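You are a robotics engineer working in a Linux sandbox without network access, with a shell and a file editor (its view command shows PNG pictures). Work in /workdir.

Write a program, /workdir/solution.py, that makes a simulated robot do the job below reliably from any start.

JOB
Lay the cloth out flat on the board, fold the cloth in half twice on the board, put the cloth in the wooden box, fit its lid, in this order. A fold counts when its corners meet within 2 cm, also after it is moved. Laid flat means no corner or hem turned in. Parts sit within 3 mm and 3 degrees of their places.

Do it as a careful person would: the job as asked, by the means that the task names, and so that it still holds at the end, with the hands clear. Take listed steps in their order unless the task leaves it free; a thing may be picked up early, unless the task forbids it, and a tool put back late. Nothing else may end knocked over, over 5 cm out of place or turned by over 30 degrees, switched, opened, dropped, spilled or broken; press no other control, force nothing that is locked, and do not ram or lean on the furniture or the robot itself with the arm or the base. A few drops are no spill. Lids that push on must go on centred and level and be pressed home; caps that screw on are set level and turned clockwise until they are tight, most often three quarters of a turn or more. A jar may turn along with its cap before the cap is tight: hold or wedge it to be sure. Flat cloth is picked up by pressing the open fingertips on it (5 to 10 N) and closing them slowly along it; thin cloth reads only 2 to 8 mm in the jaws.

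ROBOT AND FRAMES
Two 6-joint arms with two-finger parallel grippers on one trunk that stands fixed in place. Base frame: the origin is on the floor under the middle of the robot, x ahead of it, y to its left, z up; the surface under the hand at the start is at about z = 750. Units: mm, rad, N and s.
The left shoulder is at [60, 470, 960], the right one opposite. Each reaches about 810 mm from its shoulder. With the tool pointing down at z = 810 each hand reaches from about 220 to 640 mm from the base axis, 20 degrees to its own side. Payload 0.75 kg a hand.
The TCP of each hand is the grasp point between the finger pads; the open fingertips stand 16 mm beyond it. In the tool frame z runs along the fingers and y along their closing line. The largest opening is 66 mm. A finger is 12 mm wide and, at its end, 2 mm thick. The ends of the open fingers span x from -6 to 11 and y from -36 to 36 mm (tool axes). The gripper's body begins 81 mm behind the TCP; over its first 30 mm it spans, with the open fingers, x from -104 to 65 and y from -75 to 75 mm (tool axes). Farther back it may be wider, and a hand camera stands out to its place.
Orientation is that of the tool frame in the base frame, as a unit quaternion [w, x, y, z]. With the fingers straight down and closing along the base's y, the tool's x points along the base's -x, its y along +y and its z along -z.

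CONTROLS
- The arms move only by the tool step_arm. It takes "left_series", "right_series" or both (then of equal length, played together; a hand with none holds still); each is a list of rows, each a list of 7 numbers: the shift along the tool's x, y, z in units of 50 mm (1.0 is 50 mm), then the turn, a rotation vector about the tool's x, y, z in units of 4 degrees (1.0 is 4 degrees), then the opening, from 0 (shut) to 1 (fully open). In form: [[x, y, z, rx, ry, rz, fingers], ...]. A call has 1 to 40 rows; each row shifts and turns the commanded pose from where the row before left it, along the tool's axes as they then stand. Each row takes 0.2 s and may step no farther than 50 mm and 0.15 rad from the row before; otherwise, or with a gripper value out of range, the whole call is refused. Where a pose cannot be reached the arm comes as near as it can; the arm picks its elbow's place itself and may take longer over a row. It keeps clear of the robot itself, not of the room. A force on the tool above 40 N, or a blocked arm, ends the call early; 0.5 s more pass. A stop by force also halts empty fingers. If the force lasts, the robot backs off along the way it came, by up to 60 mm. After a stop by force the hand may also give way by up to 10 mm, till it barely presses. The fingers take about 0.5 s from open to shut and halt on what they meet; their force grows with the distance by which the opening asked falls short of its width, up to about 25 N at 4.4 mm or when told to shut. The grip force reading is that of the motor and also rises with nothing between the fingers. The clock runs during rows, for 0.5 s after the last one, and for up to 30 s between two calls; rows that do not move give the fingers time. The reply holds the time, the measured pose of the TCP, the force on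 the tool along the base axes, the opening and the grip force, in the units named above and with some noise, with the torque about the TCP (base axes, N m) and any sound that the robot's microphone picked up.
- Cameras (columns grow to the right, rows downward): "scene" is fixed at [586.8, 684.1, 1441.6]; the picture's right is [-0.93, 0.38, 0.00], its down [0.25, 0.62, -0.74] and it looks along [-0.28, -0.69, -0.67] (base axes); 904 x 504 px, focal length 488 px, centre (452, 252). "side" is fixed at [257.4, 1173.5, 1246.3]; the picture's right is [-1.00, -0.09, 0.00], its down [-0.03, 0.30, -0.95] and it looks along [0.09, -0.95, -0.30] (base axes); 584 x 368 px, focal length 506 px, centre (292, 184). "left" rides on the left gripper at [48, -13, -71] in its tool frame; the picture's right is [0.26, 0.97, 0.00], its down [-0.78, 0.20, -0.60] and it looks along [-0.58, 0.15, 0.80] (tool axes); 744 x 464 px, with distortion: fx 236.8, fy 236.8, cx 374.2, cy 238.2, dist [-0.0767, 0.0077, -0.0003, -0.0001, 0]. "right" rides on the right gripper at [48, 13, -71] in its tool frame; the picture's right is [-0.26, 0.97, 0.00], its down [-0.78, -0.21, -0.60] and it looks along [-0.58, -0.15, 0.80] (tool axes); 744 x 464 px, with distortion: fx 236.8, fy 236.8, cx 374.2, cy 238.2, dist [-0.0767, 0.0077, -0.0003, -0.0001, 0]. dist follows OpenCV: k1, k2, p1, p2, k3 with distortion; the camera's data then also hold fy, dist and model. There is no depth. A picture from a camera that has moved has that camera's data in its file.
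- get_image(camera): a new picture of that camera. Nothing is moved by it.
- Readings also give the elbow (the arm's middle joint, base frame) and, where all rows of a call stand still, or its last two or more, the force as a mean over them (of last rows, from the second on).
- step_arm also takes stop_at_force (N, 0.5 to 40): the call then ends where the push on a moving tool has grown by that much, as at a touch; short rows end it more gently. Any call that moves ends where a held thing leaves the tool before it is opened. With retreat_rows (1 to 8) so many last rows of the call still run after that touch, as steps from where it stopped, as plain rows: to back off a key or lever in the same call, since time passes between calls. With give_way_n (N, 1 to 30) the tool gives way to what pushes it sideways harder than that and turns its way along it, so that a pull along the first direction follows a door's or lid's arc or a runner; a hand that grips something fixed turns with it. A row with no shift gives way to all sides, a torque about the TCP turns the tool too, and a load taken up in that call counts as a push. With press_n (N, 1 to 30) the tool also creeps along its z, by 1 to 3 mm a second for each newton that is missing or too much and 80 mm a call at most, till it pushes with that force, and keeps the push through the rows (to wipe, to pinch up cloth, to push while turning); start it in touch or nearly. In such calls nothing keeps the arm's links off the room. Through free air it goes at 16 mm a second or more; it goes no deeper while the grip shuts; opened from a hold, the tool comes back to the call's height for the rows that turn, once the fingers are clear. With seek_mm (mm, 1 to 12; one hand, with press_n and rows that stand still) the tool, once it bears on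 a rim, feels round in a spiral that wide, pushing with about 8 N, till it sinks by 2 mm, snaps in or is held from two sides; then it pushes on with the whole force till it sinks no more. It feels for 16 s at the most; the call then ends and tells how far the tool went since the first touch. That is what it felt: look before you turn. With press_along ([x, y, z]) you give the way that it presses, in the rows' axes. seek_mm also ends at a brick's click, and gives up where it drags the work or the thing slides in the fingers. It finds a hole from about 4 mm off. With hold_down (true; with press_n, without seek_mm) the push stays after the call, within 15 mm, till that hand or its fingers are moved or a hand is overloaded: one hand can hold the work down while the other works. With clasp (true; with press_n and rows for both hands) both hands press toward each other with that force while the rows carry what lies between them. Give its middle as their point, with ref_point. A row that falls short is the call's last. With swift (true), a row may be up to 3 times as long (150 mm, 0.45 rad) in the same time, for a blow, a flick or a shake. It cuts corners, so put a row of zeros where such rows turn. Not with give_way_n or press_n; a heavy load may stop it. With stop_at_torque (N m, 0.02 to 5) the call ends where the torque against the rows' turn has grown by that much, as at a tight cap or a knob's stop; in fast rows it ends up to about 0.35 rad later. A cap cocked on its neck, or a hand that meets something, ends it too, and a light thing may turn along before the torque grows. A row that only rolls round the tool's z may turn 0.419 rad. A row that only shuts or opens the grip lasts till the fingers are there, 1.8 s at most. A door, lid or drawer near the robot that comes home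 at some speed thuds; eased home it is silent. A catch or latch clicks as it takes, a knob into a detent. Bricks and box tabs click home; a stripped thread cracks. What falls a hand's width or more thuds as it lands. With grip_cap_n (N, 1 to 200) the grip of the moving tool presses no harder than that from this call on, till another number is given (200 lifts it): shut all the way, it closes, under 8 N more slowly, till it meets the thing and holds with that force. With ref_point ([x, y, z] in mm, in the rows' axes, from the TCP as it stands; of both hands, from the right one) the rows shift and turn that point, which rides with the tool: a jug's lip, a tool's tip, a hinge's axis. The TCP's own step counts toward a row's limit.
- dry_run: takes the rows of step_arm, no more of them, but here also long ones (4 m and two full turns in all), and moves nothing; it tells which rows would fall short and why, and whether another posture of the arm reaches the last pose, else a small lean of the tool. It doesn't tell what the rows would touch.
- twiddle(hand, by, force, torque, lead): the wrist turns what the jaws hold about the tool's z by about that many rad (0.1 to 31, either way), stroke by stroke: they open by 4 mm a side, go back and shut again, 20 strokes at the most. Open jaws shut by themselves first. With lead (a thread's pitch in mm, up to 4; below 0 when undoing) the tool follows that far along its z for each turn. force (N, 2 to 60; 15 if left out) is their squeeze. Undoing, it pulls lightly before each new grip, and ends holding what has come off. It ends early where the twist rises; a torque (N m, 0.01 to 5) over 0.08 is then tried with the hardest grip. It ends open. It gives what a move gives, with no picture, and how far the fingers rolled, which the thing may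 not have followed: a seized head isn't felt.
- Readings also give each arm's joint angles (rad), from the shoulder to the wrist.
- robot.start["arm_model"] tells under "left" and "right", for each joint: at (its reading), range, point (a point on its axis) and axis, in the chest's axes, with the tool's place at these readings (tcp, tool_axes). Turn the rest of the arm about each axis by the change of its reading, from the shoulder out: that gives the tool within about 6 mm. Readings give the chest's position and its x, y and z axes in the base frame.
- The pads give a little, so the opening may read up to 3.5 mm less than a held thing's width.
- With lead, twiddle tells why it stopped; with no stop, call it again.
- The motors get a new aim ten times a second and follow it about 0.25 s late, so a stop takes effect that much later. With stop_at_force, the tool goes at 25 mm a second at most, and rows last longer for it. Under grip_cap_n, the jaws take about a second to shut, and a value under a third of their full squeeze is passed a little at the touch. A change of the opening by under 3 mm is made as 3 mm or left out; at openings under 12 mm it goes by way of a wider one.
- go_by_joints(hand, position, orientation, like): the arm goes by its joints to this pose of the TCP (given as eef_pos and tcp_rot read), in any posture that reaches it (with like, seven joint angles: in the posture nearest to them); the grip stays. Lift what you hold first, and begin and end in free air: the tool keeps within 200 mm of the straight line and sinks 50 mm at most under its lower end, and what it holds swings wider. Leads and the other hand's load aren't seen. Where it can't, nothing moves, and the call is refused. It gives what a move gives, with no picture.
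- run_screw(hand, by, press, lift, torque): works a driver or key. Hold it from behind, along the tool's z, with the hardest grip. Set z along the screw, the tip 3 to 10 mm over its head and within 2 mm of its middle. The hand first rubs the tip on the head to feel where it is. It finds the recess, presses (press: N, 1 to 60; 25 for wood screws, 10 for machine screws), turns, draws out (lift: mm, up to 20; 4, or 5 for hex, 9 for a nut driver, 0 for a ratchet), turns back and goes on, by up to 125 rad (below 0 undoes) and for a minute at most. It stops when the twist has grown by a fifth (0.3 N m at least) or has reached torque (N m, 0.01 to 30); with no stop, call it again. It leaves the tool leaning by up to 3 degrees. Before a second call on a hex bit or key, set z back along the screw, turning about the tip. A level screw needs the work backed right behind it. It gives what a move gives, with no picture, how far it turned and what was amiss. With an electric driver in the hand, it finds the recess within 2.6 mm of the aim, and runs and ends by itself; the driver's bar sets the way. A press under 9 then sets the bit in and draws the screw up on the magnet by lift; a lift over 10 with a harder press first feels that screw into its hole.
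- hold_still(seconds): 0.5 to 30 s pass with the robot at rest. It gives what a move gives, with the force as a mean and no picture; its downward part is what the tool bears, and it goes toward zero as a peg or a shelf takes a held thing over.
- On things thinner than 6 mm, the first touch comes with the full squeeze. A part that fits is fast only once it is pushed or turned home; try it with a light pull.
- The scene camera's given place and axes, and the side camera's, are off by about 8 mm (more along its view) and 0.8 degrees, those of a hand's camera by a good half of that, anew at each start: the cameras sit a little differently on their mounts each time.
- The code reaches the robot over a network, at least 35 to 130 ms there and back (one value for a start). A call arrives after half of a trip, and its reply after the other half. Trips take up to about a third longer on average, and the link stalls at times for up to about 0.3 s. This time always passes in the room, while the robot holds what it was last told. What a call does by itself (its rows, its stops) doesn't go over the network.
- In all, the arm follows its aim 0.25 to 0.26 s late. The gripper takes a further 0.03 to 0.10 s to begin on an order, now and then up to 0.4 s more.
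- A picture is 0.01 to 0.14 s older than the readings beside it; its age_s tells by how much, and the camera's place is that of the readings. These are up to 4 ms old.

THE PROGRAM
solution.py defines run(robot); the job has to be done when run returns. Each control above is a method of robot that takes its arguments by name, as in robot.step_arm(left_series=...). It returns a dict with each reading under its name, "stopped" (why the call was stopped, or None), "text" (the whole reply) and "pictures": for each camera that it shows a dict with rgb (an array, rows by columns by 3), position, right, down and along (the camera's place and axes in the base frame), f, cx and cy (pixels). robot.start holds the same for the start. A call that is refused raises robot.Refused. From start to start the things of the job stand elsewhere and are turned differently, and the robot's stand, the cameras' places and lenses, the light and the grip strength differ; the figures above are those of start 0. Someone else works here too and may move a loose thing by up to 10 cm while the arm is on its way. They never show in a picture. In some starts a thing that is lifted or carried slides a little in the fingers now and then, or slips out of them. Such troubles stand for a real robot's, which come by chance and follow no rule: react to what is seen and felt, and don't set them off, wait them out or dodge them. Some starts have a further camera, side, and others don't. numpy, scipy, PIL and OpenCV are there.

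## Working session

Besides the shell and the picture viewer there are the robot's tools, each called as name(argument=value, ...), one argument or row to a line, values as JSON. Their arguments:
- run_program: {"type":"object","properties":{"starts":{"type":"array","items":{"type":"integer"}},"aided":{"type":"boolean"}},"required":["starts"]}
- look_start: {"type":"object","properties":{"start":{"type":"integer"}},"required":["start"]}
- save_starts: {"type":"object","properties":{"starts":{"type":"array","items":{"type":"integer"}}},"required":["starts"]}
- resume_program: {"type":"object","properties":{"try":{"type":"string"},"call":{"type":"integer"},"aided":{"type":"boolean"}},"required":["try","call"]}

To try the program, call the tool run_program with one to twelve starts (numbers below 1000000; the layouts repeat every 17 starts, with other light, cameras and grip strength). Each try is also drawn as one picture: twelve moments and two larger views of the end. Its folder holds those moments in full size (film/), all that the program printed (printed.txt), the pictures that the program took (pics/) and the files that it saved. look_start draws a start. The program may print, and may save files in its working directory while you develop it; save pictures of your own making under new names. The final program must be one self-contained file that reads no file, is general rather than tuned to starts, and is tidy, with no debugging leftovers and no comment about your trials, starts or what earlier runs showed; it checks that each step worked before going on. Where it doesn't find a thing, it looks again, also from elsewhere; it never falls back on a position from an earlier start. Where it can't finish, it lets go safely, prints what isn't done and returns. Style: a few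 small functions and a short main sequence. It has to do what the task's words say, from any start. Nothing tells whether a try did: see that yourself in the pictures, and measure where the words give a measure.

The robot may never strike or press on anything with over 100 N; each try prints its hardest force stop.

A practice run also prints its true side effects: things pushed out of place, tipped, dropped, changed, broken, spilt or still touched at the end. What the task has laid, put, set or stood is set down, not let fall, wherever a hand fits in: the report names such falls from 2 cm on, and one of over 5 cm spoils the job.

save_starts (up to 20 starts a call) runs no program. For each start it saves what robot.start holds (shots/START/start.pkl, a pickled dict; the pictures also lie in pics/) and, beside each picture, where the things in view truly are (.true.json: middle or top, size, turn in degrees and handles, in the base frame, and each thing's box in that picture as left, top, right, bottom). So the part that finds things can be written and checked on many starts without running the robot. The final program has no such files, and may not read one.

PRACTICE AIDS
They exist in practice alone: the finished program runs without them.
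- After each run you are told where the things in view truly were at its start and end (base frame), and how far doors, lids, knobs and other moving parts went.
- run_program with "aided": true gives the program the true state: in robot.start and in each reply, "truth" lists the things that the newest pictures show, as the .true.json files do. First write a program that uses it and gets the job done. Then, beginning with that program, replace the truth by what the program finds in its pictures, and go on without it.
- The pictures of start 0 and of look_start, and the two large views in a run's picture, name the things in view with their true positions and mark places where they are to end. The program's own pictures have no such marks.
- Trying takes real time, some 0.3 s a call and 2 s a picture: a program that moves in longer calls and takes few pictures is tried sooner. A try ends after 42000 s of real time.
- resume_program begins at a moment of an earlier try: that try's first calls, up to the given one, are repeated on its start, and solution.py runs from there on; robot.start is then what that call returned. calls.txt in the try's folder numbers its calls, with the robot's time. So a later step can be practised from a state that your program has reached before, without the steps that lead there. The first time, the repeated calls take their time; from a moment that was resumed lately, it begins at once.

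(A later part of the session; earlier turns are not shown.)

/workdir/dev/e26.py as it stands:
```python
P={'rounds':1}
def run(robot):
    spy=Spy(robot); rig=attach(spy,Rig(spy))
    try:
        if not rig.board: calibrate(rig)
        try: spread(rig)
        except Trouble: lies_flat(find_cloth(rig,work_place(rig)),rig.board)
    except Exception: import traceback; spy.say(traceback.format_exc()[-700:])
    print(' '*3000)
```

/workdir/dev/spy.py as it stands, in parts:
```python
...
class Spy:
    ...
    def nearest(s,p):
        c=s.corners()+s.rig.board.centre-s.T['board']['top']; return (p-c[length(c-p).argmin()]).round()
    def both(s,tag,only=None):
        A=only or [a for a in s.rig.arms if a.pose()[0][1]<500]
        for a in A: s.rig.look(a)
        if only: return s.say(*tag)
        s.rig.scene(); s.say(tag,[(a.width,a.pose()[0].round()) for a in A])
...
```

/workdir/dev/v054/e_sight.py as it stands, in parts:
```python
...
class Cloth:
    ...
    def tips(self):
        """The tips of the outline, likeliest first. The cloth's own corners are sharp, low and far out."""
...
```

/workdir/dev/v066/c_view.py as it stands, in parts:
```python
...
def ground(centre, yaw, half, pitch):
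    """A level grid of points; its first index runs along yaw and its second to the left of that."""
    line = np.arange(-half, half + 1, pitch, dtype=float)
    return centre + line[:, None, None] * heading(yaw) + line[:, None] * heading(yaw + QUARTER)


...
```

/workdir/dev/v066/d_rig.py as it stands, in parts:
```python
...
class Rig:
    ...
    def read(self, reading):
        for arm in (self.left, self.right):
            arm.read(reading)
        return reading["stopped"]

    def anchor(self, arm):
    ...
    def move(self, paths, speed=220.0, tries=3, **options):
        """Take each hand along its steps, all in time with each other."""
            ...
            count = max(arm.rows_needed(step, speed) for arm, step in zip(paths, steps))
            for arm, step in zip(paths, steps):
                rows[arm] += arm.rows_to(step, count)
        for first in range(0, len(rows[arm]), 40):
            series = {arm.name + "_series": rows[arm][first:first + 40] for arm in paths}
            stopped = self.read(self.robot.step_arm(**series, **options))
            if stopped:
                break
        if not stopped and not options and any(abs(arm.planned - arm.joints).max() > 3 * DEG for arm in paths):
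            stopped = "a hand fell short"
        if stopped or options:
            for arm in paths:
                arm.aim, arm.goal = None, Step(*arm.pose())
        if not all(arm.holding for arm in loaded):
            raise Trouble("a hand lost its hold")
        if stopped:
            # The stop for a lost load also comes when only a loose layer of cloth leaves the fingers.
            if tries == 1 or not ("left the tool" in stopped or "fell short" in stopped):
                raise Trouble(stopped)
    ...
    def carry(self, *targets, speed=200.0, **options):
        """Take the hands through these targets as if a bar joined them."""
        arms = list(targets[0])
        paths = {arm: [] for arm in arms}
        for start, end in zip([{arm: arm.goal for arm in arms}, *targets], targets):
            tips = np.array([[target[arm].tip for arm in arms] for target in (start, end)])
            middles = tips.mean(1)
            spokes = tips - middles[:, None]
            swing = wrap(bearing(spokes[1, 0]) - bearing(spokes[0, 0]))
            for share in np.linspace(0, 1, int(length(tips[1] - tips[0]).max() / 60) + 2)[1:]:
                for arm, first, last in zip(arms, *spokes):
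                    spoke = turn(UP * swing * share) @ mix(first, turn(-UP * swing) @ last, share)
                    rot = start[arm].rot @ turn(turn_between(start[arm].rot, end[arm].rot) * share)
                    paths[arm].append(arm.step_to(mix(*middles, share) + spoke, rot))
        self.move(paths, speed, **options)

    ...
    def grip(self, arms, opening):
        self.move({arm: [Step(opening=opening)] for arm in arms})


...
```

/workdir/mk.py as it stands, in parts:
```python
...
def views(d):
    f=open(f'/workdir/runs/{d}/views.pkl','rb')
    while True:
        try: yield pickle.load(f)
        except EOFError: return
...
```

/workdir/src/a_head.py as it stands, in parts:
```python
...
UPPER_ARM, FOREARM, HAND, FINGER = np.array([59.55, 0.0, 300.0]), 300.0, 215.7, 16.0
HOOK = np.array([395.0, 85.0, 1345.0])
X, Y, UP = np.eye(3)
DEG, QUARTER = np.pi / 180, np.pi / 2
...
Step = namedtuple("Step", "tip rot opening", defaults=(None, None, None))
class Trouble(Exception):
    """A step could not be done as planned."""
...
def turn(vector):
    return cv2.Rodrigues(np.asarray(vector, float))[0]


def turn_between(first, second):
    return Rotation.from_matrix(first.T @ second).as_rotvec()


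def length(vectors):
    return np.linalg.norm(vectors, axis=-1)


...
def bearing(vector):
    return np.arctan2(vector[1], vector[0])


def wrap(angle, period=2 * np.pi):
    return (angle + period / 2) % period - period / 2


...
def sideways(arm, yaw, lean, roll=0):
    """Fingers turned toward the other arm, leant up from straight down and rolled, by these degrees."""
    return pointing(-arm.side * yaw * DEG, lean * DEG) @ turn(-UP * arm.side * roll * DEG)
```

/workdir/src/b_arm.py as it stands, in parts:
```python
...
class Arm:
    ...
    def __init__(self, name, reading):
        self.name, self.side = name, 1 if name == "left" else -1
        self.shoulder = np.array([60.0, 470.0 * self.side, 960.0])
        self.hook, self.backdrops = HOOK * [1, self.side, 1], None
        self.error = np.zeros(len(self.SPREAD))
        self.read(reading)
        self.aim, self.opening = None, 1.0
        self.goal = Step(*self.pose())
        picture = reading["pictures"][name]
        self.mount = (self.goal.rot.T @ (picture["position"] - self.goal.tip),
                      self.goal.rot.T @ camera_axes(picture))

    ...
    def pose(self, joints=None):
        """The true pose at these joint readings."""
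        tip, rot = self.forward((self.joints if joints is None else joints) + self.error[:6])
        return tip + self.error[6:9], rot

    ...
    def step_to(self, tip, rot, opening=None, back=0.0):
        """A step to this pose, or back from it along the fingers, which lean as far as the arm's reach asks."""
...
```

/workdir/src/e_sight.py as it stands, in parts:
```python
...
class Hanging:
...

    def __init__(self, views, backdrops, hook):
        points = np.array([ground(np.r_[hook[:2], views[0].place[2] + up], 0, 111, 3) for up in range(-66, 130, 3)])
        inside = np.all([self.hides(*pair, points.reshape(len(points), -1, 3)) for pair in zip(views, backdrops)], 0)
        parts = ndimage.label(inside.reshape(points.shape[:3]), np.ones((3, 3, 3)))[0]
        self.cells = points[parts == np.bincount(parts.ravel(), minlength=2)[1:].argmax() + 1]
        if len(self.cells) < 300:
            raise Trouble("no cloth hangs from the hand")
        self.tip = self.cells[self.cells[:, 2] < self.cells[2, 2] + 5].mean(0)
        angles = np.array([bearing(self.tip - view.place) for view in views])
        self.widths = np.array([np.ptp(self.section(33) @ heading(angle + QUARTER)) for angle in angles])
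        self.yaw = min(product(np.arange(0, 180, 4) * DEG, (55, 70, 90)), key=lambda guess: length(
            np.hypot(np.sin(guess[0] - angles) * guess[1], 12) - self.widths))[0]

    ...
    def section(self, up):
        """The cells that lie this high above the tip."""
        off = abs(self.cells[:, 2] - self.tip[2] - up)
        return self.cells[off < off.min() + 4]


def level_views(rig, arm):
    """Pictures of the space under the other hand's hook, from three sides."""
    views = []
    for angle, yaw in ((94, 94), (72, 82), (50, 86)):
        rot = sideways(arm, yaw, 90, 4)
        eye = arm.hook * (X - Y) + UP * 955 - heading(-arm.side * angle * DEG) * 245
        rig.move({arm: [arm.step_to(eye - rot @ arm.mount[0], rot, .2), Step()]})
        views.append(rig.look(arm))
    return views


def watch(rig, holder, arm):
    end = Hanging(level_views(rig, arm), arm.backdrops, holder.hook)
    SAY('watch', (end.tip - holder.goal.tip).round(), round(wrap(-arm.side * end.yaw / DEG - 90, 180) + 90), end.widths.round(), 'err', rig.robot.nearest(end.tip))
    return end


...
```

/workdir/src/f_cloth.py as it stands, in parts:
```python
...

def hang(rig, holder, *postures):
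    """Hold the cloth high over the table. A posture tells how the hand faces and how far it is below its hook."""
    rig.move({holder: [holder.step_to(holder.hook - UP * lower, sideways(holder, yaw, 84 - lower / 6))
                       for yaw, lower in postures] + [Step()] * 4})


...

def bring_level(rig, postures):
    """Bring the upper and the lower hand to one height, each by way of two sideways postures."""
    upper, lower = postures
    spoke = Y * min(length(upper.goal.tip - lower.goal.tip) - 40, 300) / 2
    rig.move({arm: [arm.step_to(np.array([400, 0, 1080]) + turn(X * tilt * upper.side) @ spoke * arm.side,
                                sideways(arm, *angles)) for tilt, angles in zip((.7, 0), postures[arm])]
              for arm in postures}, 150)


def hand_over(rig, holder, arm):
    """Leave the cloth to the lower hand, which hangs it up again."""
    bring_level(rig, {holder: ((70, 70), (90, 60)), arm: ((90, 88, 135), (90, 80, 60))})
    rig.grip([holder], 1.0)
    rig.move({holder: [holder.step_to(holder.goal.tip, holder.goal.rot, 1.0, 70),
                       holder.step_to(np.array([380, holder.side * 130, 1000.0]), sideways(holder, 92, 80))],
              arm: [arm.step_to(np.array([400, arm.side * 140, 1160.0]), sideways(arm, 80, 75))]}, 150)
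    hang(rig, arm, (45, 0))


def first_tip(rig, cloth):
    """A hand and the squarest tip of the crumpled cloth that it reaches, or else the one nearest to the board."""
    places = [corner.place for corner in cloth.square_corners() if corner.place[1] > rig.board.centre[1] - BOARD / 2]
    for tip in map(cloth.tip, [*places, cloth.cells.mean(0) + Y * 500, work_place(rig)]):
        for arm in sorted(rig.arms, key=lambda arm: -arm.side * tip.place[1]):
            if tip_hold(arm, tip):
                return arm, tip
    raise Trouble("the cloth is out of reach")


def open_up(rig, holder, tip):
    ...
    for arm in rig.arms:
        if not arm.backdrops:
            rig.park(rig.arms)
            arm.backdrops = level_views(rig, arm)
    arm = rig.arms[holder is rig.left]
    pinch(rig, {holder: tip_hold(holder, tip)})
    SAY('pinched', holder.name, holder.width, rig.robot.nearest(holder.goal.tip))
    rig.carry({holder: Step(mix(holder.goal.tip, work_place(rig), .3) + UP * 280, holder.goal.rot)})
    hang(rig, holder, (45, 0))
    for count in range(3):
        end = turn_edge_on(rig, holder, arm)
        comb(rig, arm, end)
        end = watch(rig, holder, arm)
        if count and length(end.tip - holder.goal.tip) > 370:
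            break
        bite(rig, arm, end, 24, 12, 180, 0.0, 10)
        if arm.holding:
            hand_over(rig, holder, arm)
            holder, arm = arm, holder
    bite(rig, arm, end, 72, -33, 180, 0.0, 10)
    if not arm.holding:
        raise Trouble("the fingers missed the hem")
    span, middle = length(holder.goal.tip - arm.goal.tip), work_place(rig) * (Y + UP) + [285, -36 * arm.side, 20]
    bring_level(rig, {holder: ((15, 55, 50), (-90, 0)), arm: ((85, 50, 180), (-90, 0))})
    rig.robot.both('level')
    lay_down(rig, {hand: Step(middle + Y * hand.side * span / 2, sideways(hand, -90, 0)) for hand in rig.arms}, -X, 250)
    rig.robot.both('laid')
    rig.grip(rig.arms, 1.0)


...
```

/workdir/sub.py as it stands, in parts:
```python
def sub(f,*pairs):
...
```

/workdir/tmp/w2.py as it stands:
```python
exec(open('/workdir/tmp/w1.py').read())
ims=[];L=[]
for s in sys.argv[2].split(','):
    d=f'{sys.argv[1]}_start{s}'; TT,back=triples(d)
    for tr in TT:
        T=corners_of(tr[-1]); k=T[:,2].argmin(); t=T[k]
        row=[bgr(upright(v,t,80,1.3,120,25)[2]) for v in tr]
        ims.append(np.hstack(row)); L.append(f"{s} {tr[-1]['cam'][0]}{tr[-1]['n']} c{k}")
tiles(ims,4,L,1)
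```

```bash
cd /workdir && python3 - <<'E'
from sub import sub
sub('src/a_head.py',"HOOK = np.array([395.0, 85.0, 1345.0])\n","HOOK, PLUMB = np.array([365.0, 55.0, 1345.0]), np.array([390.0, 75.0, 955.0])\n")
sub('src/b_arm.py',"        self.hook, self.backdrops = HOOK * [1, self.side, 1], None\n","        self.mirror, self.backdrops = np.array([1, self.side, 1]), None\n")
sub('src/d_rig.py','''        return reading["stopped"]
''','''        return reading["stopped"] or ("a hand fell short" if "out of reach" in reading["text"] else None)
''','''        if not stopped and not options and any(abs(arm.planned - arm.joints).max() > 3 * DEG for arm in paths):
            stopped = "a hand fell short"
''','',
'''            for share in np.linspace(0, 1, int(length(tips[1] - tips[0]).max() / 60) + 2)[1:]:
''','''            turns = {arm: turn_between(start[arm].rot, end[arm].rot) for arm in arms}
            count = max(*length(tips[1] - tips[0]) / 60, *length(list(turns.values())) / .35)
            for share in np.linspace(0, 1, int(count) + 2)[1:]:
''','''                    rot = start[arm].rot @ turn(turn_between(start[arm].rot, end[arm].rot) * share)
''','''                    rot = start[arm].rot @ turn(turns[arm] * share)
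''')
sub('src/e_sight.py','''    def __init__(self, views, backdrops, hook):
        points = np.array([ground(np.r_[hook[:2], views[0].place[2] + up], 0, 111, 3) for up in range(-66, 130, 3)])
''','''    def __init__(self, views, backdrops, around):
        points = np.array([ground(around + UP * up, 0, 111, 3) for up in range(-66, 130, 3)])
''',"eye = arm.hook * (X - Y) + UP * 955 - heading","eye = PLUMB * (1, -arm.side, 1) - heading",
"arm.backdrops, holder.hook)","arm.backdrops, PLUMB * holder.mirror)")
sub('src/f_cloth.py',('def hang(rig','def bring_level'),'''def hang(rig, holder, hook=HOOK, yaw=90):
    """Hold the cloth high over the table, and let it come to rest."""
    rig.carry({holder: Step(hook * holder.mirror, sideways(holder, yaw, 84 - (HOOK - hook)[2] / 6))})
    rig.move({holder: [Step()] * 2})


def turn_edge_on(rig, holder, arm):
    """Turn and shift the hanging cloth till a hem of its lowest corner faces the free hand. Gives that end."""
    posture = np.r_[holder.goal.tip * holder.mirror, -holder.side * bearing(holder.goal.rot[:, 2]) / DEG]
    for last in (False, False, True):
        try:
            end = watch(rig, holder, arm)
            wanted = posture + [*(PLUMB - end.tip * holder.mirror), holder.side * end.yaw / DEG - 93]
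        except Trouble:
            if last:
                raise
            end, wanted = None, posture - (0, 0, 120, 0)
        wanted = np.clip([*wanted[:3], wrap(wanted[3] - 55, 180) + 55], (325, 35, 1195, 5), (385, 110, 1345, 105))
        if last or end and (abs(wanted - posture) < (40, 40, 45, 20)).all():
            return end
        posture = wanted
        hang(rig, holder, posture[:3], posture[3])
        SAY('turned', wanted.round())


def bite(rig, arm, end, up, beyond, roll, opening):
    """Close the fingers on both faces of a hanging corner, this far above its tip and beyond its middle."""
    rot = sideways(arm, 90 + np.clip(wrap(-arm.side * end.yaw / DEG - 90, 180), -13, 15), 88, roll)
    middle = end.section(up).mean(0)
    tip = end.tip + UP * up + rot[:, 2] * beyond + np.clip(middle - end.tip, -30, 30) * (X + Y)
    rig.move({arm: [Step(opening=1.0), arm.step_to(tip, rot, 1.0, beyond + 130)]})
    rig.move({arm: [arm.step_to(tip, rot, 1.0, back) for back in (60, 0)]}, 120)
    rig.robot.both(('at',), [arm])
    rig.grip([arm], .3)
    rig.move({arm: [Step(opening=opening), Step(), Step()]}, grip_cap_n=200)
    rig.robot.both(('bit', arm.width, arm.squeeze, -rig.robot.nearest(arm.goal.tip) @ rot), [arm])
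    return arm.squeeze > 2


def comb(rig, arm, end):
    """Draw the lowest corner through the lightly shut fingers, which opens whatever is turned in."""
    bite(rig, arm, end, 48, 25, 0, .033)
    tip, rot, _ = arm.goal
    heights = np.linspace(tip[2], max(tip[2] - 140, rig.board.centre[2] + 90), 4)
    rig.move({arm: [arm.step_to(np.r_[tip[:2], z], rot) for z in heights[1:]]}, 60)
    SAY('combed', arm.width, arm.squeeze, (arm.pose()[0] - tip).round())
    rig.move({arm: [Step(opening=1.0), arm.step_to(arm.goal.tip + UP * 40, rot, 1.0, 140)]})


def bring_level''',
('    hang(rig, arm, (45, 0))\n','def first_tip'),'''    hang(rig, arm)


def first_tip''',
('    hang(rig, holder, (45, 0))\n','    span, middle ='),'''    rig.move({holder: [holder.step_to(HOOK * holder.mirror, sideways(holder, 45, 84))]})
    hang(rig, holder)
    for count in range(3):
        comb(rig, arm, turn_edge_on(rig, holder, arm))
        end = turn_edge_on(rig, holder, arm)
        if count and length(end.tip - holder.goal.tip) > 370:
            break
        if bite(rig, arm, end, 26, 12, 180, 0.0):
            hand_over(rig, holder, arm)
            holder, arm = arm, holder
    if not any(bite(rig, arm, end, 68, beyond, 180, 0.0) for beyond in (-30, -5)):
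        raise Trouble("the fingers missed the hem")
    span, middle =''')
E
cat sub.py; sed -n '/^def hang/,/^def hem_holds/p' src/f_cloth.py | grep -n "def bring_level\|def first_tip\|span, middle"
```

```text
def sub(f,*pairs):
    p='/workdir/'+f; s=open(p).read()
    for a,b in zip(pairs[::2],pairs[1::2]):
        if isinstance(a,tuple):
            i=s.index(a[0]); j=s.index(a[1],i) if a[1] else len(s); s=s[:i]+b+s[j:]
        else:
            assert s.count(a)==1,(f,a,s.count(a)); s=s.replace(a,b)
    open(p,'w').write(s)
50:def bring_leveldef bring_level(rig, postures):
69:def first_tipdef first_tip(rig, cloth):
104:    span, middle =    span, middle = length(holder.goal.tip - arm.goal.tip), work_place(rig) * (Y + UP) + [285, -36 * arm.side, 20]
```

```bash
cd /workdir && python3 - <<'E'
from sub import sub
sub('src/f_cloth.py','def bring_leveldef','def','def first_tipdef','def','    span, middle =    span','    span',
'grip_cap_n=200)\n    rig.robot.both((\'bit\'','grip_cap_n=200 if opening else 22)\n    rig.robot.both((\'bit\'','return arm.squeeze > 2','return arm.holding and arm.squeeze > 2')
E
sed -i "s/'rounds':1/'rounds':2/" dev/e26.py
./mk.py dev/e26.py
```

```text
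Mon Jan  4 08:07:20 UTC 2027
```

run_program(
  starts=[0,1,2,3,8,12],
  aided=true,
)

```text
start 0: the program ran to its end; ended at 552 s after 365 calls; force stops 0; side effects: none; picture: runs/070_start0/film.png
truly, at the start (base frame, mm): cloth middle [456.0, 279.0, 765.0], its own corners [[426.0, 346.0, 745.0], [372.0, 281.0, 751.0], [552.0, 269.0, 745.0], [464.0, 349.0, 746.0]], 23% lying open; board top [398.0, -69.0, 750.0], turned -91.0 degrees; cloth box top [301.0, -417.0, 750.0], turned -91.0 degrees; wooden lid middle [562.0, -417.0, 766.0], turned -73.0 degrees; wooden box middle [301.0, -417.0, 767.0], turned -91.0 degrees
truly, at the end (base frame, mm): cloth middle [334.0, -67.0, 754.0], its own corners [[269.0, -282.0, 750.0], [506.0, -91.0, 752.0], [315.0, 158.0, 749.0], [425.0, -49.0, 752.0]], 64% lying open; board top [398.0, -69.0, 750.0], turned -91.0 degrees; cloth box top [301.0, -417.0, 750.0], turned -91.0 degrees; wooden lid middle [562.0, -417.0, 766.0], turned -73.0 degrees; wooden box middle [301.0, -417.0, 767.0], turned -91.0 degrees

start 1: the program ran to its end; ended at 325 s after 201 calls; force stops 0; side effects: none; picture: runs/070_start1/film.png
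truly, at the start (base frame, mm): cloth middle [465.0, 190.0, 755.0], its own corners [[426.0, 253.0, 739.0], [370.0, 185.0, 748.0], [577.0, 173.0, 739.0], [466.0, 266.0, 740.0]], 26% lying open; board top [434.0, -149.0, 744.0], turned -91.0 degrees; cloth box top [337.0, -497.0, 744.0], turned -91.0 degrees; wooden lid middle [604.0, -496.0, 760.0], turned 99.0 degrees; wooden box middle [337.0, -497.0, 760.0], turned -91.0 degrees
truly, at the end (base frame, mm): cloth middle [432.0, -131.0, 747.0], its own corners [[285.0, -269.0, 776.0], [545.0, -255.0, 748.0], [590.0, 20.0, 752.0], [280.0, 17.0, 747.0]], 83% lying open; board top [434.0, -149.0, 744.0], turned -91.0 degrees; cloth box top [337.0, -497.0, 744.0], turned -91.0 degrees; wooden lid middle [604.0, -496.0, 760.0], turned 99.0 degrees; wooden box middle [337.0, -497.0, 760.0], turned -91.0 degrees

start 2: the program ran to its end; ended at 492 s after 310 calls; force stops 0; side effects: none; picture: runs/070_start2/film.png
truly, at the start (base frame, mm): cloth middle [427.0, 351.0, 755.0], its own corners [[405.0, 417.0, 734.0], [342.0, 364.0, 741.0], [535.0, 308.0, 734.0], [442.0, 409.0, 734.0]], 22% lying open; board top [421.0, -32.0, 739.0], turned -91.0 degrees; cloth box top [324.0, -381.0, 739.0], turned -91.0 degrees; wooden lid middle [600.0, -383.0, 755.0], turned -117.0 degrees; wooden box middle [324.0, -381.0, 755.0], turned -91.0 degrees
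truly, at the end (base frame, mm): cloth middle [317.0, -24.0, 748.0], its own corners [[395.0, 30.0, 753.0], [294.0, -232.0, 740.0], [440.0, -81.0, 740.0], [275.0, 185.0, 744.0]], 44% lying open; board top [421.0, -32.0, 739.0], turned -91.0 degrees; cloth box top [324.0, -381.0, 739.0], turned -91.0 degrees; wooden lid middle [600.0, -383.0, 755.0], turned -117.0 degrees; wooden box middle [324.0, -381.0, 755.0], turned -91.0 degrees

start 3: the program ran to its end; ended at 282 s after 165 calls; force stops 0; side effects: none; picture: runs/070_start3/film.png
truly, at the start (base frame, mm): cloth middle [487.0, 199.0, 766.0], its own corners [[453.0, 255.0, 745.0], [396.0, 208.0, 755.0], [607.0, 171.0, 745.0], [484.0, 267.0, 747.0]], 25% lying open; board top [454.0, -141.0, 750.0], turned -91.0 degrees; cloth box top [360.0, -490.0, 750.0], turned -91.0 degrees; wooden lid middle [607.0, -522.0, 766.0], turned 91.0 degrees; wooden box middle [360.0, -490.0, 767.0], turned -91.0 degrees
truly, at the end (base frame, mm): cloth middle [418.0, -121.0, 755.0], its own corners [[311.0, -271.0, 751.0], [537.0, -268.0, 752.0], [576.0, 26.0, 751.0], [266.0, 25.0, 753.0]], 84% lying open; board top [454.0, -141.0, 750.0], turned -91.0 degrees; cloth box top [360.0, -490.0, 750.0], turned -91.0 degrees; wooden lid middle [607.0, -522.0, 766.0], turned 91.0 degrees; wooden box middle [360.0, -490.0, 767.0], turned -91.0 degrees

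start 8: the program ran to its end; ended at 501 s after 327 calls; force stops 0; side effects: none; picture: runs/070_start8/film.png
truly, at the start (base frame, mm): cloth middle [284.0, 316.0, 748.0], its own corners [[249.0, 375.0, 731.0], [190.0, 322.0, 741.0], [388.0, 297.0, 731.0], [300.0, 395.0, 731.0]], 23% lying open; board top [380.0, -14.0, 736.0], turned -86.0 degrees; cloth box top [314.0, -369.0, 736.0], turned -86.0 degrees; wooden lid middle [559.0, -381.0, 752.0], turned 7.0 degrees; wooden box middle [314.0, -369.0, 753.0], turned -86.0 degrees
truly, at the end (base frame, mm): cloth middle [422.0, -6.0, 752.0], its own corners [[365.0, 51.0, 737.0], [380.0, -108.0, 753.0], [418.0, 77.0, 737.0], [424.0, -35.0, 737.0]], 21% lying open; board top [380.0, -14.0, 736.0], turned -86.0 degrees; cloth box top [314.0, -369.0, 736.0], turned -86.0 degrees; wooden lid middle [559.0, -381.0, 752.0], turned 7.0 degrees; wooden box middle [314.0, -369.0, 753.0], turned -86.0 degrees

start 12: the program ran to its end; ended at 511 s after 334 calls; force stops 0; side effects: none; picture: runs/070_start12/film.png
truly, at the start (base frame, mm): cloth middle [323.0, 285.0, 763.0], its own corners [[262.0, 338.0, 743.0], [244.0, 256.0, 755.0], [429.0, 312.0, 743.0], [314.0, 359.0, 743.0]], 22% lying open; board top [395.0, -81.0, 748.0], turned -85.0 degrees; cloth box top [337.0, -438.0, 748.0], turned -85.0 degrees; wooden lid middle [592.0, -428.0, 764.0], turned 179.0 degrees; wooden box middle [337.0, -438.0, 765.0], turned -85.0 degrees
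truly, at the end (base frame, mm): cloth middle [334.0, -75.0, 755.0], its own corners [[479.0, -116.0, 750.0], [255.0, -277.0, 749.0], [409.0, -53.0, 766.0], [304.0, 145.0, 750.0]], 50% lying open; board top [395.0, -81.0, 748.0], turned -85.0 degrees; cloth box top [337.0, -438.0, 748.0], turned -85.0 degrees; wooden lid middle [592.0, -428.0, 764.0], turned 179.0 degrees; wooden box middle [337.0, -438.0, 765.0], turned -85.0 degrees
```

```bash
cd /workdir && W=2500 ./pw 070; python3 tmp/v1.py 070
```

```text
== 0: #21 flat? 0.19 [209 78 184 108] 14.8 441 [0.017, 0.073, 0.077, 0.119] open=0.23 #40 pinched left 3.3 [-4 -1 0] #51 watch [51 -7 -380] 132 [44 44 57] err [-2 1 2] #57 bit 2.1 2.6 [51 0 -56.2] #59 combed 1.2 0.1 [1 1 -140] #66 watch [49 -8 -383] 104 [32 50 81] err [-6 4 4] #72 bit 1.8 23.1 [-32.2 1.7 -33.3] #84 watch [-20 16 -411] 168 [84 67 85] err [-7 2 -0] #86 turned [385 91 1345 5] #92 watch [17 28 -411] 16 [107 67 42] err [1 1 0] #94 turned [373 103 1345 105] #100 watch [-25 10 -411] 8 [88 66 82] err [-5 -1 -2] #106 bit 2.4 22.3 [47.7 -4.3 -19.9] #108 combed 2.4 22.3 [11 -5 -95] #115 watch [-44 -15 -412] 36 [106 50 51] err [4 -35 8] #117 turned [385 60 1345 48] #123 watch [-12 66 -412] 156 [83 59 86] err [-2 -1 1] #125 turned [385 110 1345 105] #131 watch [-63 21 -412] 156 [49 40 55] err [-5 2 -0] #137 bit 0.0 9.0 [-66 26 29] #144 bit 0.0 18.1 [-65.9 31.5 4.5] #144 TROUBLE [0.0, 1.8] the fingers missed the hem #152 flat? 0.21 [211 124 183 114] 25.8 131 [0.044, 0.1, 0.113, 0.115, 0.119] open=0.25 #157 pinched left 4.5 [-27 42 -3] #168 watch [-75 -40 -313] 80 [49 34 27] err [-87 20 -163] #170 turned [385 110 1268 77] #176 watch [-91 -95 -235] 80 [44 34 22] err [-121 -40 -73] #178 turned [385 110 1195 64] #184 watch [38 -51 -167] 72 [29 28 31] err [-9 -7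 6] #190 bit 2.1 0.4 [43.4 3.1 -38.2] #192 combed 2.1 0.0 [-1 -0 -140] #199 watch [27 -64 -172] 20 [46 31 34] err [-16 -18 3] #201 turned [363 110 1195 5] #207 watch [24 -43 -178] 176 [76 53 67] err [-38 -53 -6] #209 turned [366 110 1195 88] #215 watch [-71 -95 -166] 56 [46 37 21] err [-95 -41 9] #221 bit 0.0 15.9 [-31.4 82.3 18.1] #228 watch [21 -55 -173] 72 [27 19 28] err [-3 -1 3] #230 turned [369 110 1195 67] #236 watch [35 -53 -172] 60 [35 25 25] err [-8 -10 4] #238 turned [355 110 1195 34] #244 watch [32 -53 -177] 176 [69 36 56] err [-27 -41 -2] #250 bit 2.1 25.2 [41.6 1.8 -16.7] #252 combed 1.8 24.2 [-6 6 -114] #261 watch [-16 55 -222] 176 [73 65 73] err [-9 3 3] #263 turned [385 35 1195 105] #269 watch [45 20 -217] 120 [50 47 83] err [-3 3 3] #271 turned [345 55 1195 105] #277 watch [44 11 -208] 132 [36 42 65] err [-5 -4 11] #283 bit 1.8 24.8 [-37.4 -0.9 -9.8] #295 watch [3 67 -403] 176 [112 74 72] err [-5 -0 2] #297 turned [385 110 1345 5] #303 watch [72 -14 -409] 104 [35 32 39] err [-1 -9 -3] #305 turned [325 60 1345 16] #311 watch [64 10 -403] 16 [81 49 40] err [-13 4 5] #317 bit 2.4 24.8 [50.6 10.6 13.5] #319 combed 2.4 25.6 [4 -10 -94] #326 watch [17 12 -416] 164 [58 32 61] err [-2 -2 5] #328 t

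== 1: #21 flat? 0.24 [137 226 85 209] 31.1 433 [0.033, 0.051, 0.091, 0.094, 0.107] open=0.26 #40 pinched left 1.9 [14 -20 1] #51 watch [26 7 -391] 8 [72 55 51] err [-2 -2 2] #53 turned [364 68 1345 5] #59 watch [-14 36 -389] 168 [65 45 70] err [-3 2 4] #61 turned [385 39 1344 80] #67 watch [20 6 -390] 4 [77 56 49] err [-1 -1 5] #73 bit 2.2 26.9 [50.6 0.8 -16.9] #75 combed 2.2 27.4 [6 7 -95] #82 watch [-13 -15 -411] 168 [70 60 64] err [-13 -6 2] #84 turned [385 90 1345 5] #90 watch [2 -9 -396] 12 [50 43 41] err [-2 1 3] #92 turned [385 84 1345 104] #98 watch [-17 4 -388] 148 [59 60 69] err [-2 -3 12] #104 bit 1.8 26.3 [-35.8 9.5 5.9] #116 watch [23 23 -409] 164 [107 67 100] err [-1 3 2] #118 turned [367 98 1345 5] #124 watch [26 -13 -406] 128 [37 39 60] err [2 4 6] #126 turned [364 62 1345 40] #132 watch [32 8 -412] 32 [84 46 33] err [1 6 3] #138 bit 2.1 1.0 [51 -0.3 -28.1] #140 combed 1.6 0.0 [2 0 -137] #147 watch [26 3 -418] 16 [60 43 35] err [-1 2 3] #149 turned [364 78 1345 105] #155 watch [9 22 -412] 0 [107 69 84] err [-3 -1 3] #157 turned [381 97 1345 12] #163 watch [20 -8 -413] 72 [38 23 35] err [-2 6 4] #169 bit 1.9 26.9 [76 -0.7 -1.5] #174 level [(1.9, array([400., 149., 1081])), (1.8, array([400., -149., 1079]))] #179 laid [(1.9, array([285., 13., 767])), (1.8, array([288., -329., 766]))] #186 flat? 0.47 [387 93 392 60] 19.0 206 [0.01, 0.016, 0.062, 0.078, 0.081] open=0.49 #190 pinched pair [(2.1, array([43., 103])), (1.4, array([47., 94]))] 30 199 1 #201 flat? 0.84 [281 314 286 270] 4.2 175 [0.009, 0.009, 0.014, 0.024, 0.108] open=0.83   

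== 12: #21 flat? 0.18 [103 203 59 186] 16.0 425 [0.029, 0.082, 0.095, 0.126, 0.135] open=0.22 #40 pinched left 1.6 [22 4 1] #51 watch [-40 63 -404] 32 [89 56 65] err [-10 -3 15] #53 turned [385 35 1345 29] #59 watch [-73 2 -406] 20 [96 60 72] err [-2 -2 13] #61 turned [385 73 1345 105] #67 watch [-17 65 -399] 12 [112 76 69] err [-7 -5 23] #73 bit 2.5 1.5 [63.9 -8.1 33.9] #75 combed 2.2 0.0 [-1 1 -138] #82 watch [-41 59 -412] 16 [62 50 44] err [-10 6 16] #84 turned [385 35 1345 28] #90 watch [-67 -14 -412] 172 [63 40 68] err [-9 -0 13] #92 turned [385 90 1345 105] #98 watch [-29 73 -414] 28 [68 53 48] err [-11 9 14] #104 bit 1.6 20.7 [-39.6 11.1 11.1] #116 watch [34 -54 -400] 8 [95 67 72] err [11 8 6] #118 turned [356 35 1345 5] #124 watch [-61 -24 -403] 156 [70 65 89] err [9 -8 3] #126 turned [385 51 1345 68] #132 watch [14 -63 -396] 144 [61 61 78] err [13 4 10] #138 bit 2.5 7.5 [53 5.1 28.5] #142 combed 1.9 0.1 [0 -0 -140] #149 watch [6 -25 -424] 40 [56 35 18] err [10 1 7] #151 turned [384 50 1345 15] #157 watch [-15 -9 -424] 152 [53 40 64] err [9 -1 7] #159 turned [385 66 1345 74] #165 watch [15 -33 -422] 20 [60 43 32] err [8 4 7] #171 bit 0.0 2.4 [59.1 69.6 1.4] #178 bit 0.0 0.0 [-71.7 17.5 38.5] #178 TROUBLE [0.0, 1.6] the fingers missed the hem #186 flat? 0.2 [184 143 179 91] 29.7 121 [0.022, 0.052, 0.067, 0.069, 0.096] open=0.22 #191 pinched left 9.9 [15 18 -1] #202 watch [1 -28 -322] 168 [65 38 60] err [-2 4 9] #204 turned [385 103 1277 5] #210 watch [23 7 -329] 168 [127 99 101] err [-9 1 3] #212 turned [367 68 1284 80] #218 watch [9 -16 -330] 88 [33 28 63] err [-5 5 5] #224 bit 2.5 1.1 [-31.3 -47.7 7.6] #226 combed 2.2 0.0 [0 2 -137] #233 watch [23 -52 -339] 16 [109 68 33] err [-6 8 16] #235 turned [367 110 1294 5] #241 watch [59 13 -351] 176 [105 67 86] err [-8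 6 2] #243 turned [331 62 1306 88] #249 watch [12 -63 -349] 32 [106 68 25] err [-3 2 5] #255 bit 5.0 21.8 [-23.3 -0.7 -36.3] #267 watch [-32 47 -397] 8 [137 67 88] err [2 2 7] #269 turned [385 110 1345 5] #275 watch [35 46 -400] 4 [126 83 51] err [2 5 6] #277 turned [355 110 1345 96] #283 watch [-29 24 -385] 156 [66 43 80] err [12 -9 19] #289 bit 2.2 0.9 [66 -11.4 -28.8] #291 combed 1.9 0.0 [2 -0 -138] #298 watch [-28 28 -403] 168 [59 39 65] err [7 -5 5] #300 turned [385 103 1345 5] #306 watch [32 43 -400] 12 [120 76 32] err [2 5 9] #308 turned [358 110 1345 104] #314 watch [-34 23 -403] 88 [49 26 51] err [6 0 6] #320 bit 1.9 20.2 [54.1 -1.9 2.2] #325 level [(1.9, array([400., 147., 1079])), (1.9, 

== 2: #21 flat? 0.19 [202 68 173 126] 18.4 462 [0.054, 0.058, 0.077, 0.084, 0.096] open=0.22 #40 pinched left 4.9 [-3 9 2] #53 turned [365 55 1225 90] #59 watch [-7 -66 -263] 176 [108 94 72] err [-4 -6 3] #61 turned [385 110 1218 5] #67 watch [60 -11 -265] 20 [69 41 38] err [-5 -5 -4] #73 bit 2.3 1.5 [41 0.3 -28.4] #75 combed 2.3 0.1 [-0 1 -140] #82 watch [57 13 -276] 152 [55 43 56] err [1 5 12] #84 turned [333 62 1231 64] #90 watch [43 -50 -283] 12 [109 77 45] err [-2 -3 1] #92 turned [347 110 1238 5] #98 watch [60 14 -278] 120 [40 36 46] err [3 5 6] #104 bit 1.9 27.3 [-31 -0.5 -27.8] #116 watch [-45 18 -403] 176 [82 63 82] err [6 -2 4] #118 turned [385 93 1345 5] #124 watch [23 50 -409] 12 [46 38 38] err [1 1 0] #126 turned [367 110 1345 104] #132 watch [-52 32 -403] 0 [78 51 78] err [-1 15 4] #138 bit 2.3 2.1 [52.7 -2.1 -46.9] #140 combed 1.5 0.1 [2 0 -140] #147 watch [-47 42 -406] 160 [48 45 59] err [-4 1 9] #149 turned [385 110 1345 5] #155 watch [57 32 -412] 4 [57 45 39] err [-1 -2 1] #157 turned [333 107 1345 96] #163 watch [-37 41 -403] 164 [63 49 69] err [-3 -17 10]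 #169 bit 2.3 27.4 [-76.6 3 -16.2] #174 level [(2.3, array([400., 150., 1081])), (1.9, array([401., -149., 1079]))] #179 laid [(2.3, array([284., 130., 760])), (1.9, array([286., -206., 759]))] #186 flat? 0.44 [394 30 391 68] 24.3 212 [0.011, 0.096, 0.124, 0.14] open=0.46 #191 pinched left 2.3 [10 3 2] #202 watch [-35 38 -408] 36 [96 55 48] err [-7 2 -2] #204 turned [385 37 1345 33] #210 watch [-54 -16 -406] 136 [43 38 73] err [-9 -2 5] #212 turned [385 91 1345 76] #218 watch [-44 26 -409] 48 [61 42 25] err [-9 1 -1] #224 bit 2.3 0.9 [43.4 -12.4 -12.1] #226 combed 2.3 0.0 [-2 0 -140] #233 watch [-42 27 -413] 48 [61 41 26] err [-6 2 5] #235 turned [385 48 1345 31] #241 watch [-50 -13 -417] 140 [41 33 62] err [-6 4 2] #243 turned [385 88 1345 78] #249 watch [-41 34 -415] 48 [59 39 25] err [-5 7 3] #255 bit 1.9 21.3 [-26.1 7.7 -1.4] #267 watch [-2 -25 -421] 0 [121 81 87] err [4 -21 -1] #269 turned [385 50 1345 5] #275 watch [-4 7 -415] 96 [14 37 72] err [-0 -1 4] #281 bit 2.3 1.7 [51.5 -8.5 -12.4] #283 combed 1.5 0.1 [1 -1 -139] #290 watch [-3 3 -418] 96 [7 37 68] err [-0 -5 6] #296 bit 1.5 27.4 [69.6 35.3 -12.8] #301 level [(1.5, array([400., 148., 1081])), (1.9, array([401., -148., 1081]))] #306 laid [(1.5, array([285., 134., 759])), (1.9, array([285., -212., 760]))] #310 flat? 0.44 [384 67 379 79] 28.7 198 [0.011, 0.017, 0.062, 0.118] open=0.44   

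== 3: #21 flat? 0.19 [111 193 67 216] 20.1 428 [0.04, 0.077, 0.091, 0.106, 0.113] open=0.25 #42 pinched left 6.3 [6 -4 4] #53 watch [37 55 -379] 136 [65 78 96] err [7 -9 4] #59 bit 2.3 0.9 [52.8 11.8 -23 ] #61 combed 1.9 0.1 [1 0 -138] #68 watch [26 43 -388] 28 [51 33 31] err [1 -7 2] #70 turned [364 35 1344 25] #76 watch [-37 45 -384] 140 [51 54 110] err [4 7 5] #78 turned [385 35 1339 72] #84 watch [14 55 -382] 116 [33 32 51] err [5 -3 7] #90 bit 1.9 22.4 [-33.9 -8.9 -24.4] #102 watch [-15 31 -391] 20 [108 69 52] err [3 4 14] #104 turned [385 106 1345 17] #110 watch [26 21 -397] 112 [42 61 80] err [1 -7 8] #116 bit 1.5 21.9 [57.7 3.3 -47.6] #118 combed 1.5 0.0 [2 -1 -138] #125 watch [7 15 -406] 112 [26 42 62] err [1 -3 7] #131 bit 2.5 4.5 [-75 1.3 28.9] #136 level [(2.5, array([399., 149., 1080])), (1.9, array([400., -149., 1080]))] #141 laid [(2.5, array([284., 20., 774])), (1.9, array([287., -317., 774]))] #148 flat? 0.57 [315 82 379 286] 19.7 233 [0.008, 0.022, 0.119] open=0.58 #154 pinched pair [(4.4, array([23., 175])), (4.6, array([27., 120]))] 3 206 1 #165 flat? 0.83 [288 310 283 299] 19.8 191 [0.009, 0.014, 0.05, 0.088, 0.125] open=0.84   

== 8: #21 flat? 0.21 [121 211 70 192] 18.3 425 [0.018, 0.063, 0.066, 0.08, 0.089] open=0.23 #40 pinched left 2.6 [-22 -15 -7] #51 watch [28 47 -394] 176 [64 59 63] err [-10 1 1] #53 turned [362 35 1345 5] #59 watch [-53 31 -381] 36 [74 45 46] err [-8 -10 14] #61 turned [385 44 1336 105] #67 watch [52 46 -388] 136 [60 60 69] err [-5 8 3] #73 bit 2.4 11.4 [51.8 -18.3 -22.8] #75 combed 2.4 11.5 [10 4 -100] #82 watch [60 32 -400] 132 [51 40 57] err [4 19 11] #84 turned [330 43 1345 105] #90 watch [34 8 -379] 8 [110 68 71] err [-8 -7 22] #92 turned [356 67 1334 20] #98 watch [-39 53 -395] 152 [47 42 52] err [-6 11 8] #104 bit 2.2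 25.8 [-30.6 2.1 12.9] #116 watch [-17 30 -400] 44 [80 46 27] err [0 5 6] #118 turned [385 105 1345 41] #124 watch [12 30 -406] 16 [106 75 45] err [2 -3 3] #126 turned [378 105 1345 105] #132 watch [-26 28 -397] 20 [131 82 48] err [-3 9 9] #138 bit 2.2 1.5 [59.9 -9.7 -53.6] #140 combed 1.4 0.1 [-1 1 -141] #147 watch [-10 30 -406] 36 [71 41 27] err [-4 -2 7] #149 turned [385 105 1345 48] #155 watch [23 23 -412] 8 [111 76 60] err [-5 -3 4] #157 turned [367 98 1345 105] #163 watch [-16 27 -403] 28 [118 63 40] err [-4 -2 10] #169 bit 1.9 26.8 [-78.2 -1.6 -4.1] #174 level [(1.9, array([401., 147., 1081])), (2.2, array([400., -147., 1080]))] #179 laid [(1.9, array([286., 131., 758])), (1.9, array([287., -202., 757]))] #183 flat? 0.51 [400 76 383 47] 28.5 218 [0.006, 0.07, 0.095] open=0.52 #188 pinched right 11.0 [-6 -3 -21] #199 watch [44 -48 -409] 160 [122 99 120] err [-15 1 3] #201 turned [346 35 1345 5] #207 watch [-28 -70 -414] 0 [120 90 122] err [3 -5 0] #209 turned [385 35 1345 92] #215 watch [55 -25 -412] 156 [131 106 111] err [-16 -2 -0] #221 bit 1.9 0.1 [36.7 44.3 39.1] #223 combed 1.9 0.0 [-1 -1 -139] #230 watch [52 -41 -415] 156 [135 110 127] err [-12 -0 2] #232 turned [338 35 1345 5] #238 watch [-26 -72 -414] 0 [116 85 115] err [-2 -6 3] #240 turned [385 35 1345 92] #246 watch [54 -14 -415] 152 [121 99 108] err [-16 11 3] #252 bit 0.0 5.7 [-30 -17.7 1.5] #259 watch [63 -15 -418] 172 [110 78 67] err [-9 -2 -0] #261 turned [327 60 1345 5] #267 watch [-28 -57 -415] 4 [107 79 99] err [-7 9 4] #269 turned [385 35 1345 96] #275 watch [56 -6 -415] 0 [106 71 58] err [-14 -4 2] #281 bit 2.2 0.1 [48.8 22.4 6.9] #283 combed 1.9 0.0 [-1 -1 -138] #290 watch [36 -2 -433] 64 [29 6 33] err [-9 -5 3] #292 turned [354 73 1345 67] #298 watch [23 -15 -421] 16 [74 48 51] err [-16 3 16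] #300 turned [367 60 1345 5] #306 watch [-14 -46 -433] 4 [104 73 89] err 
```

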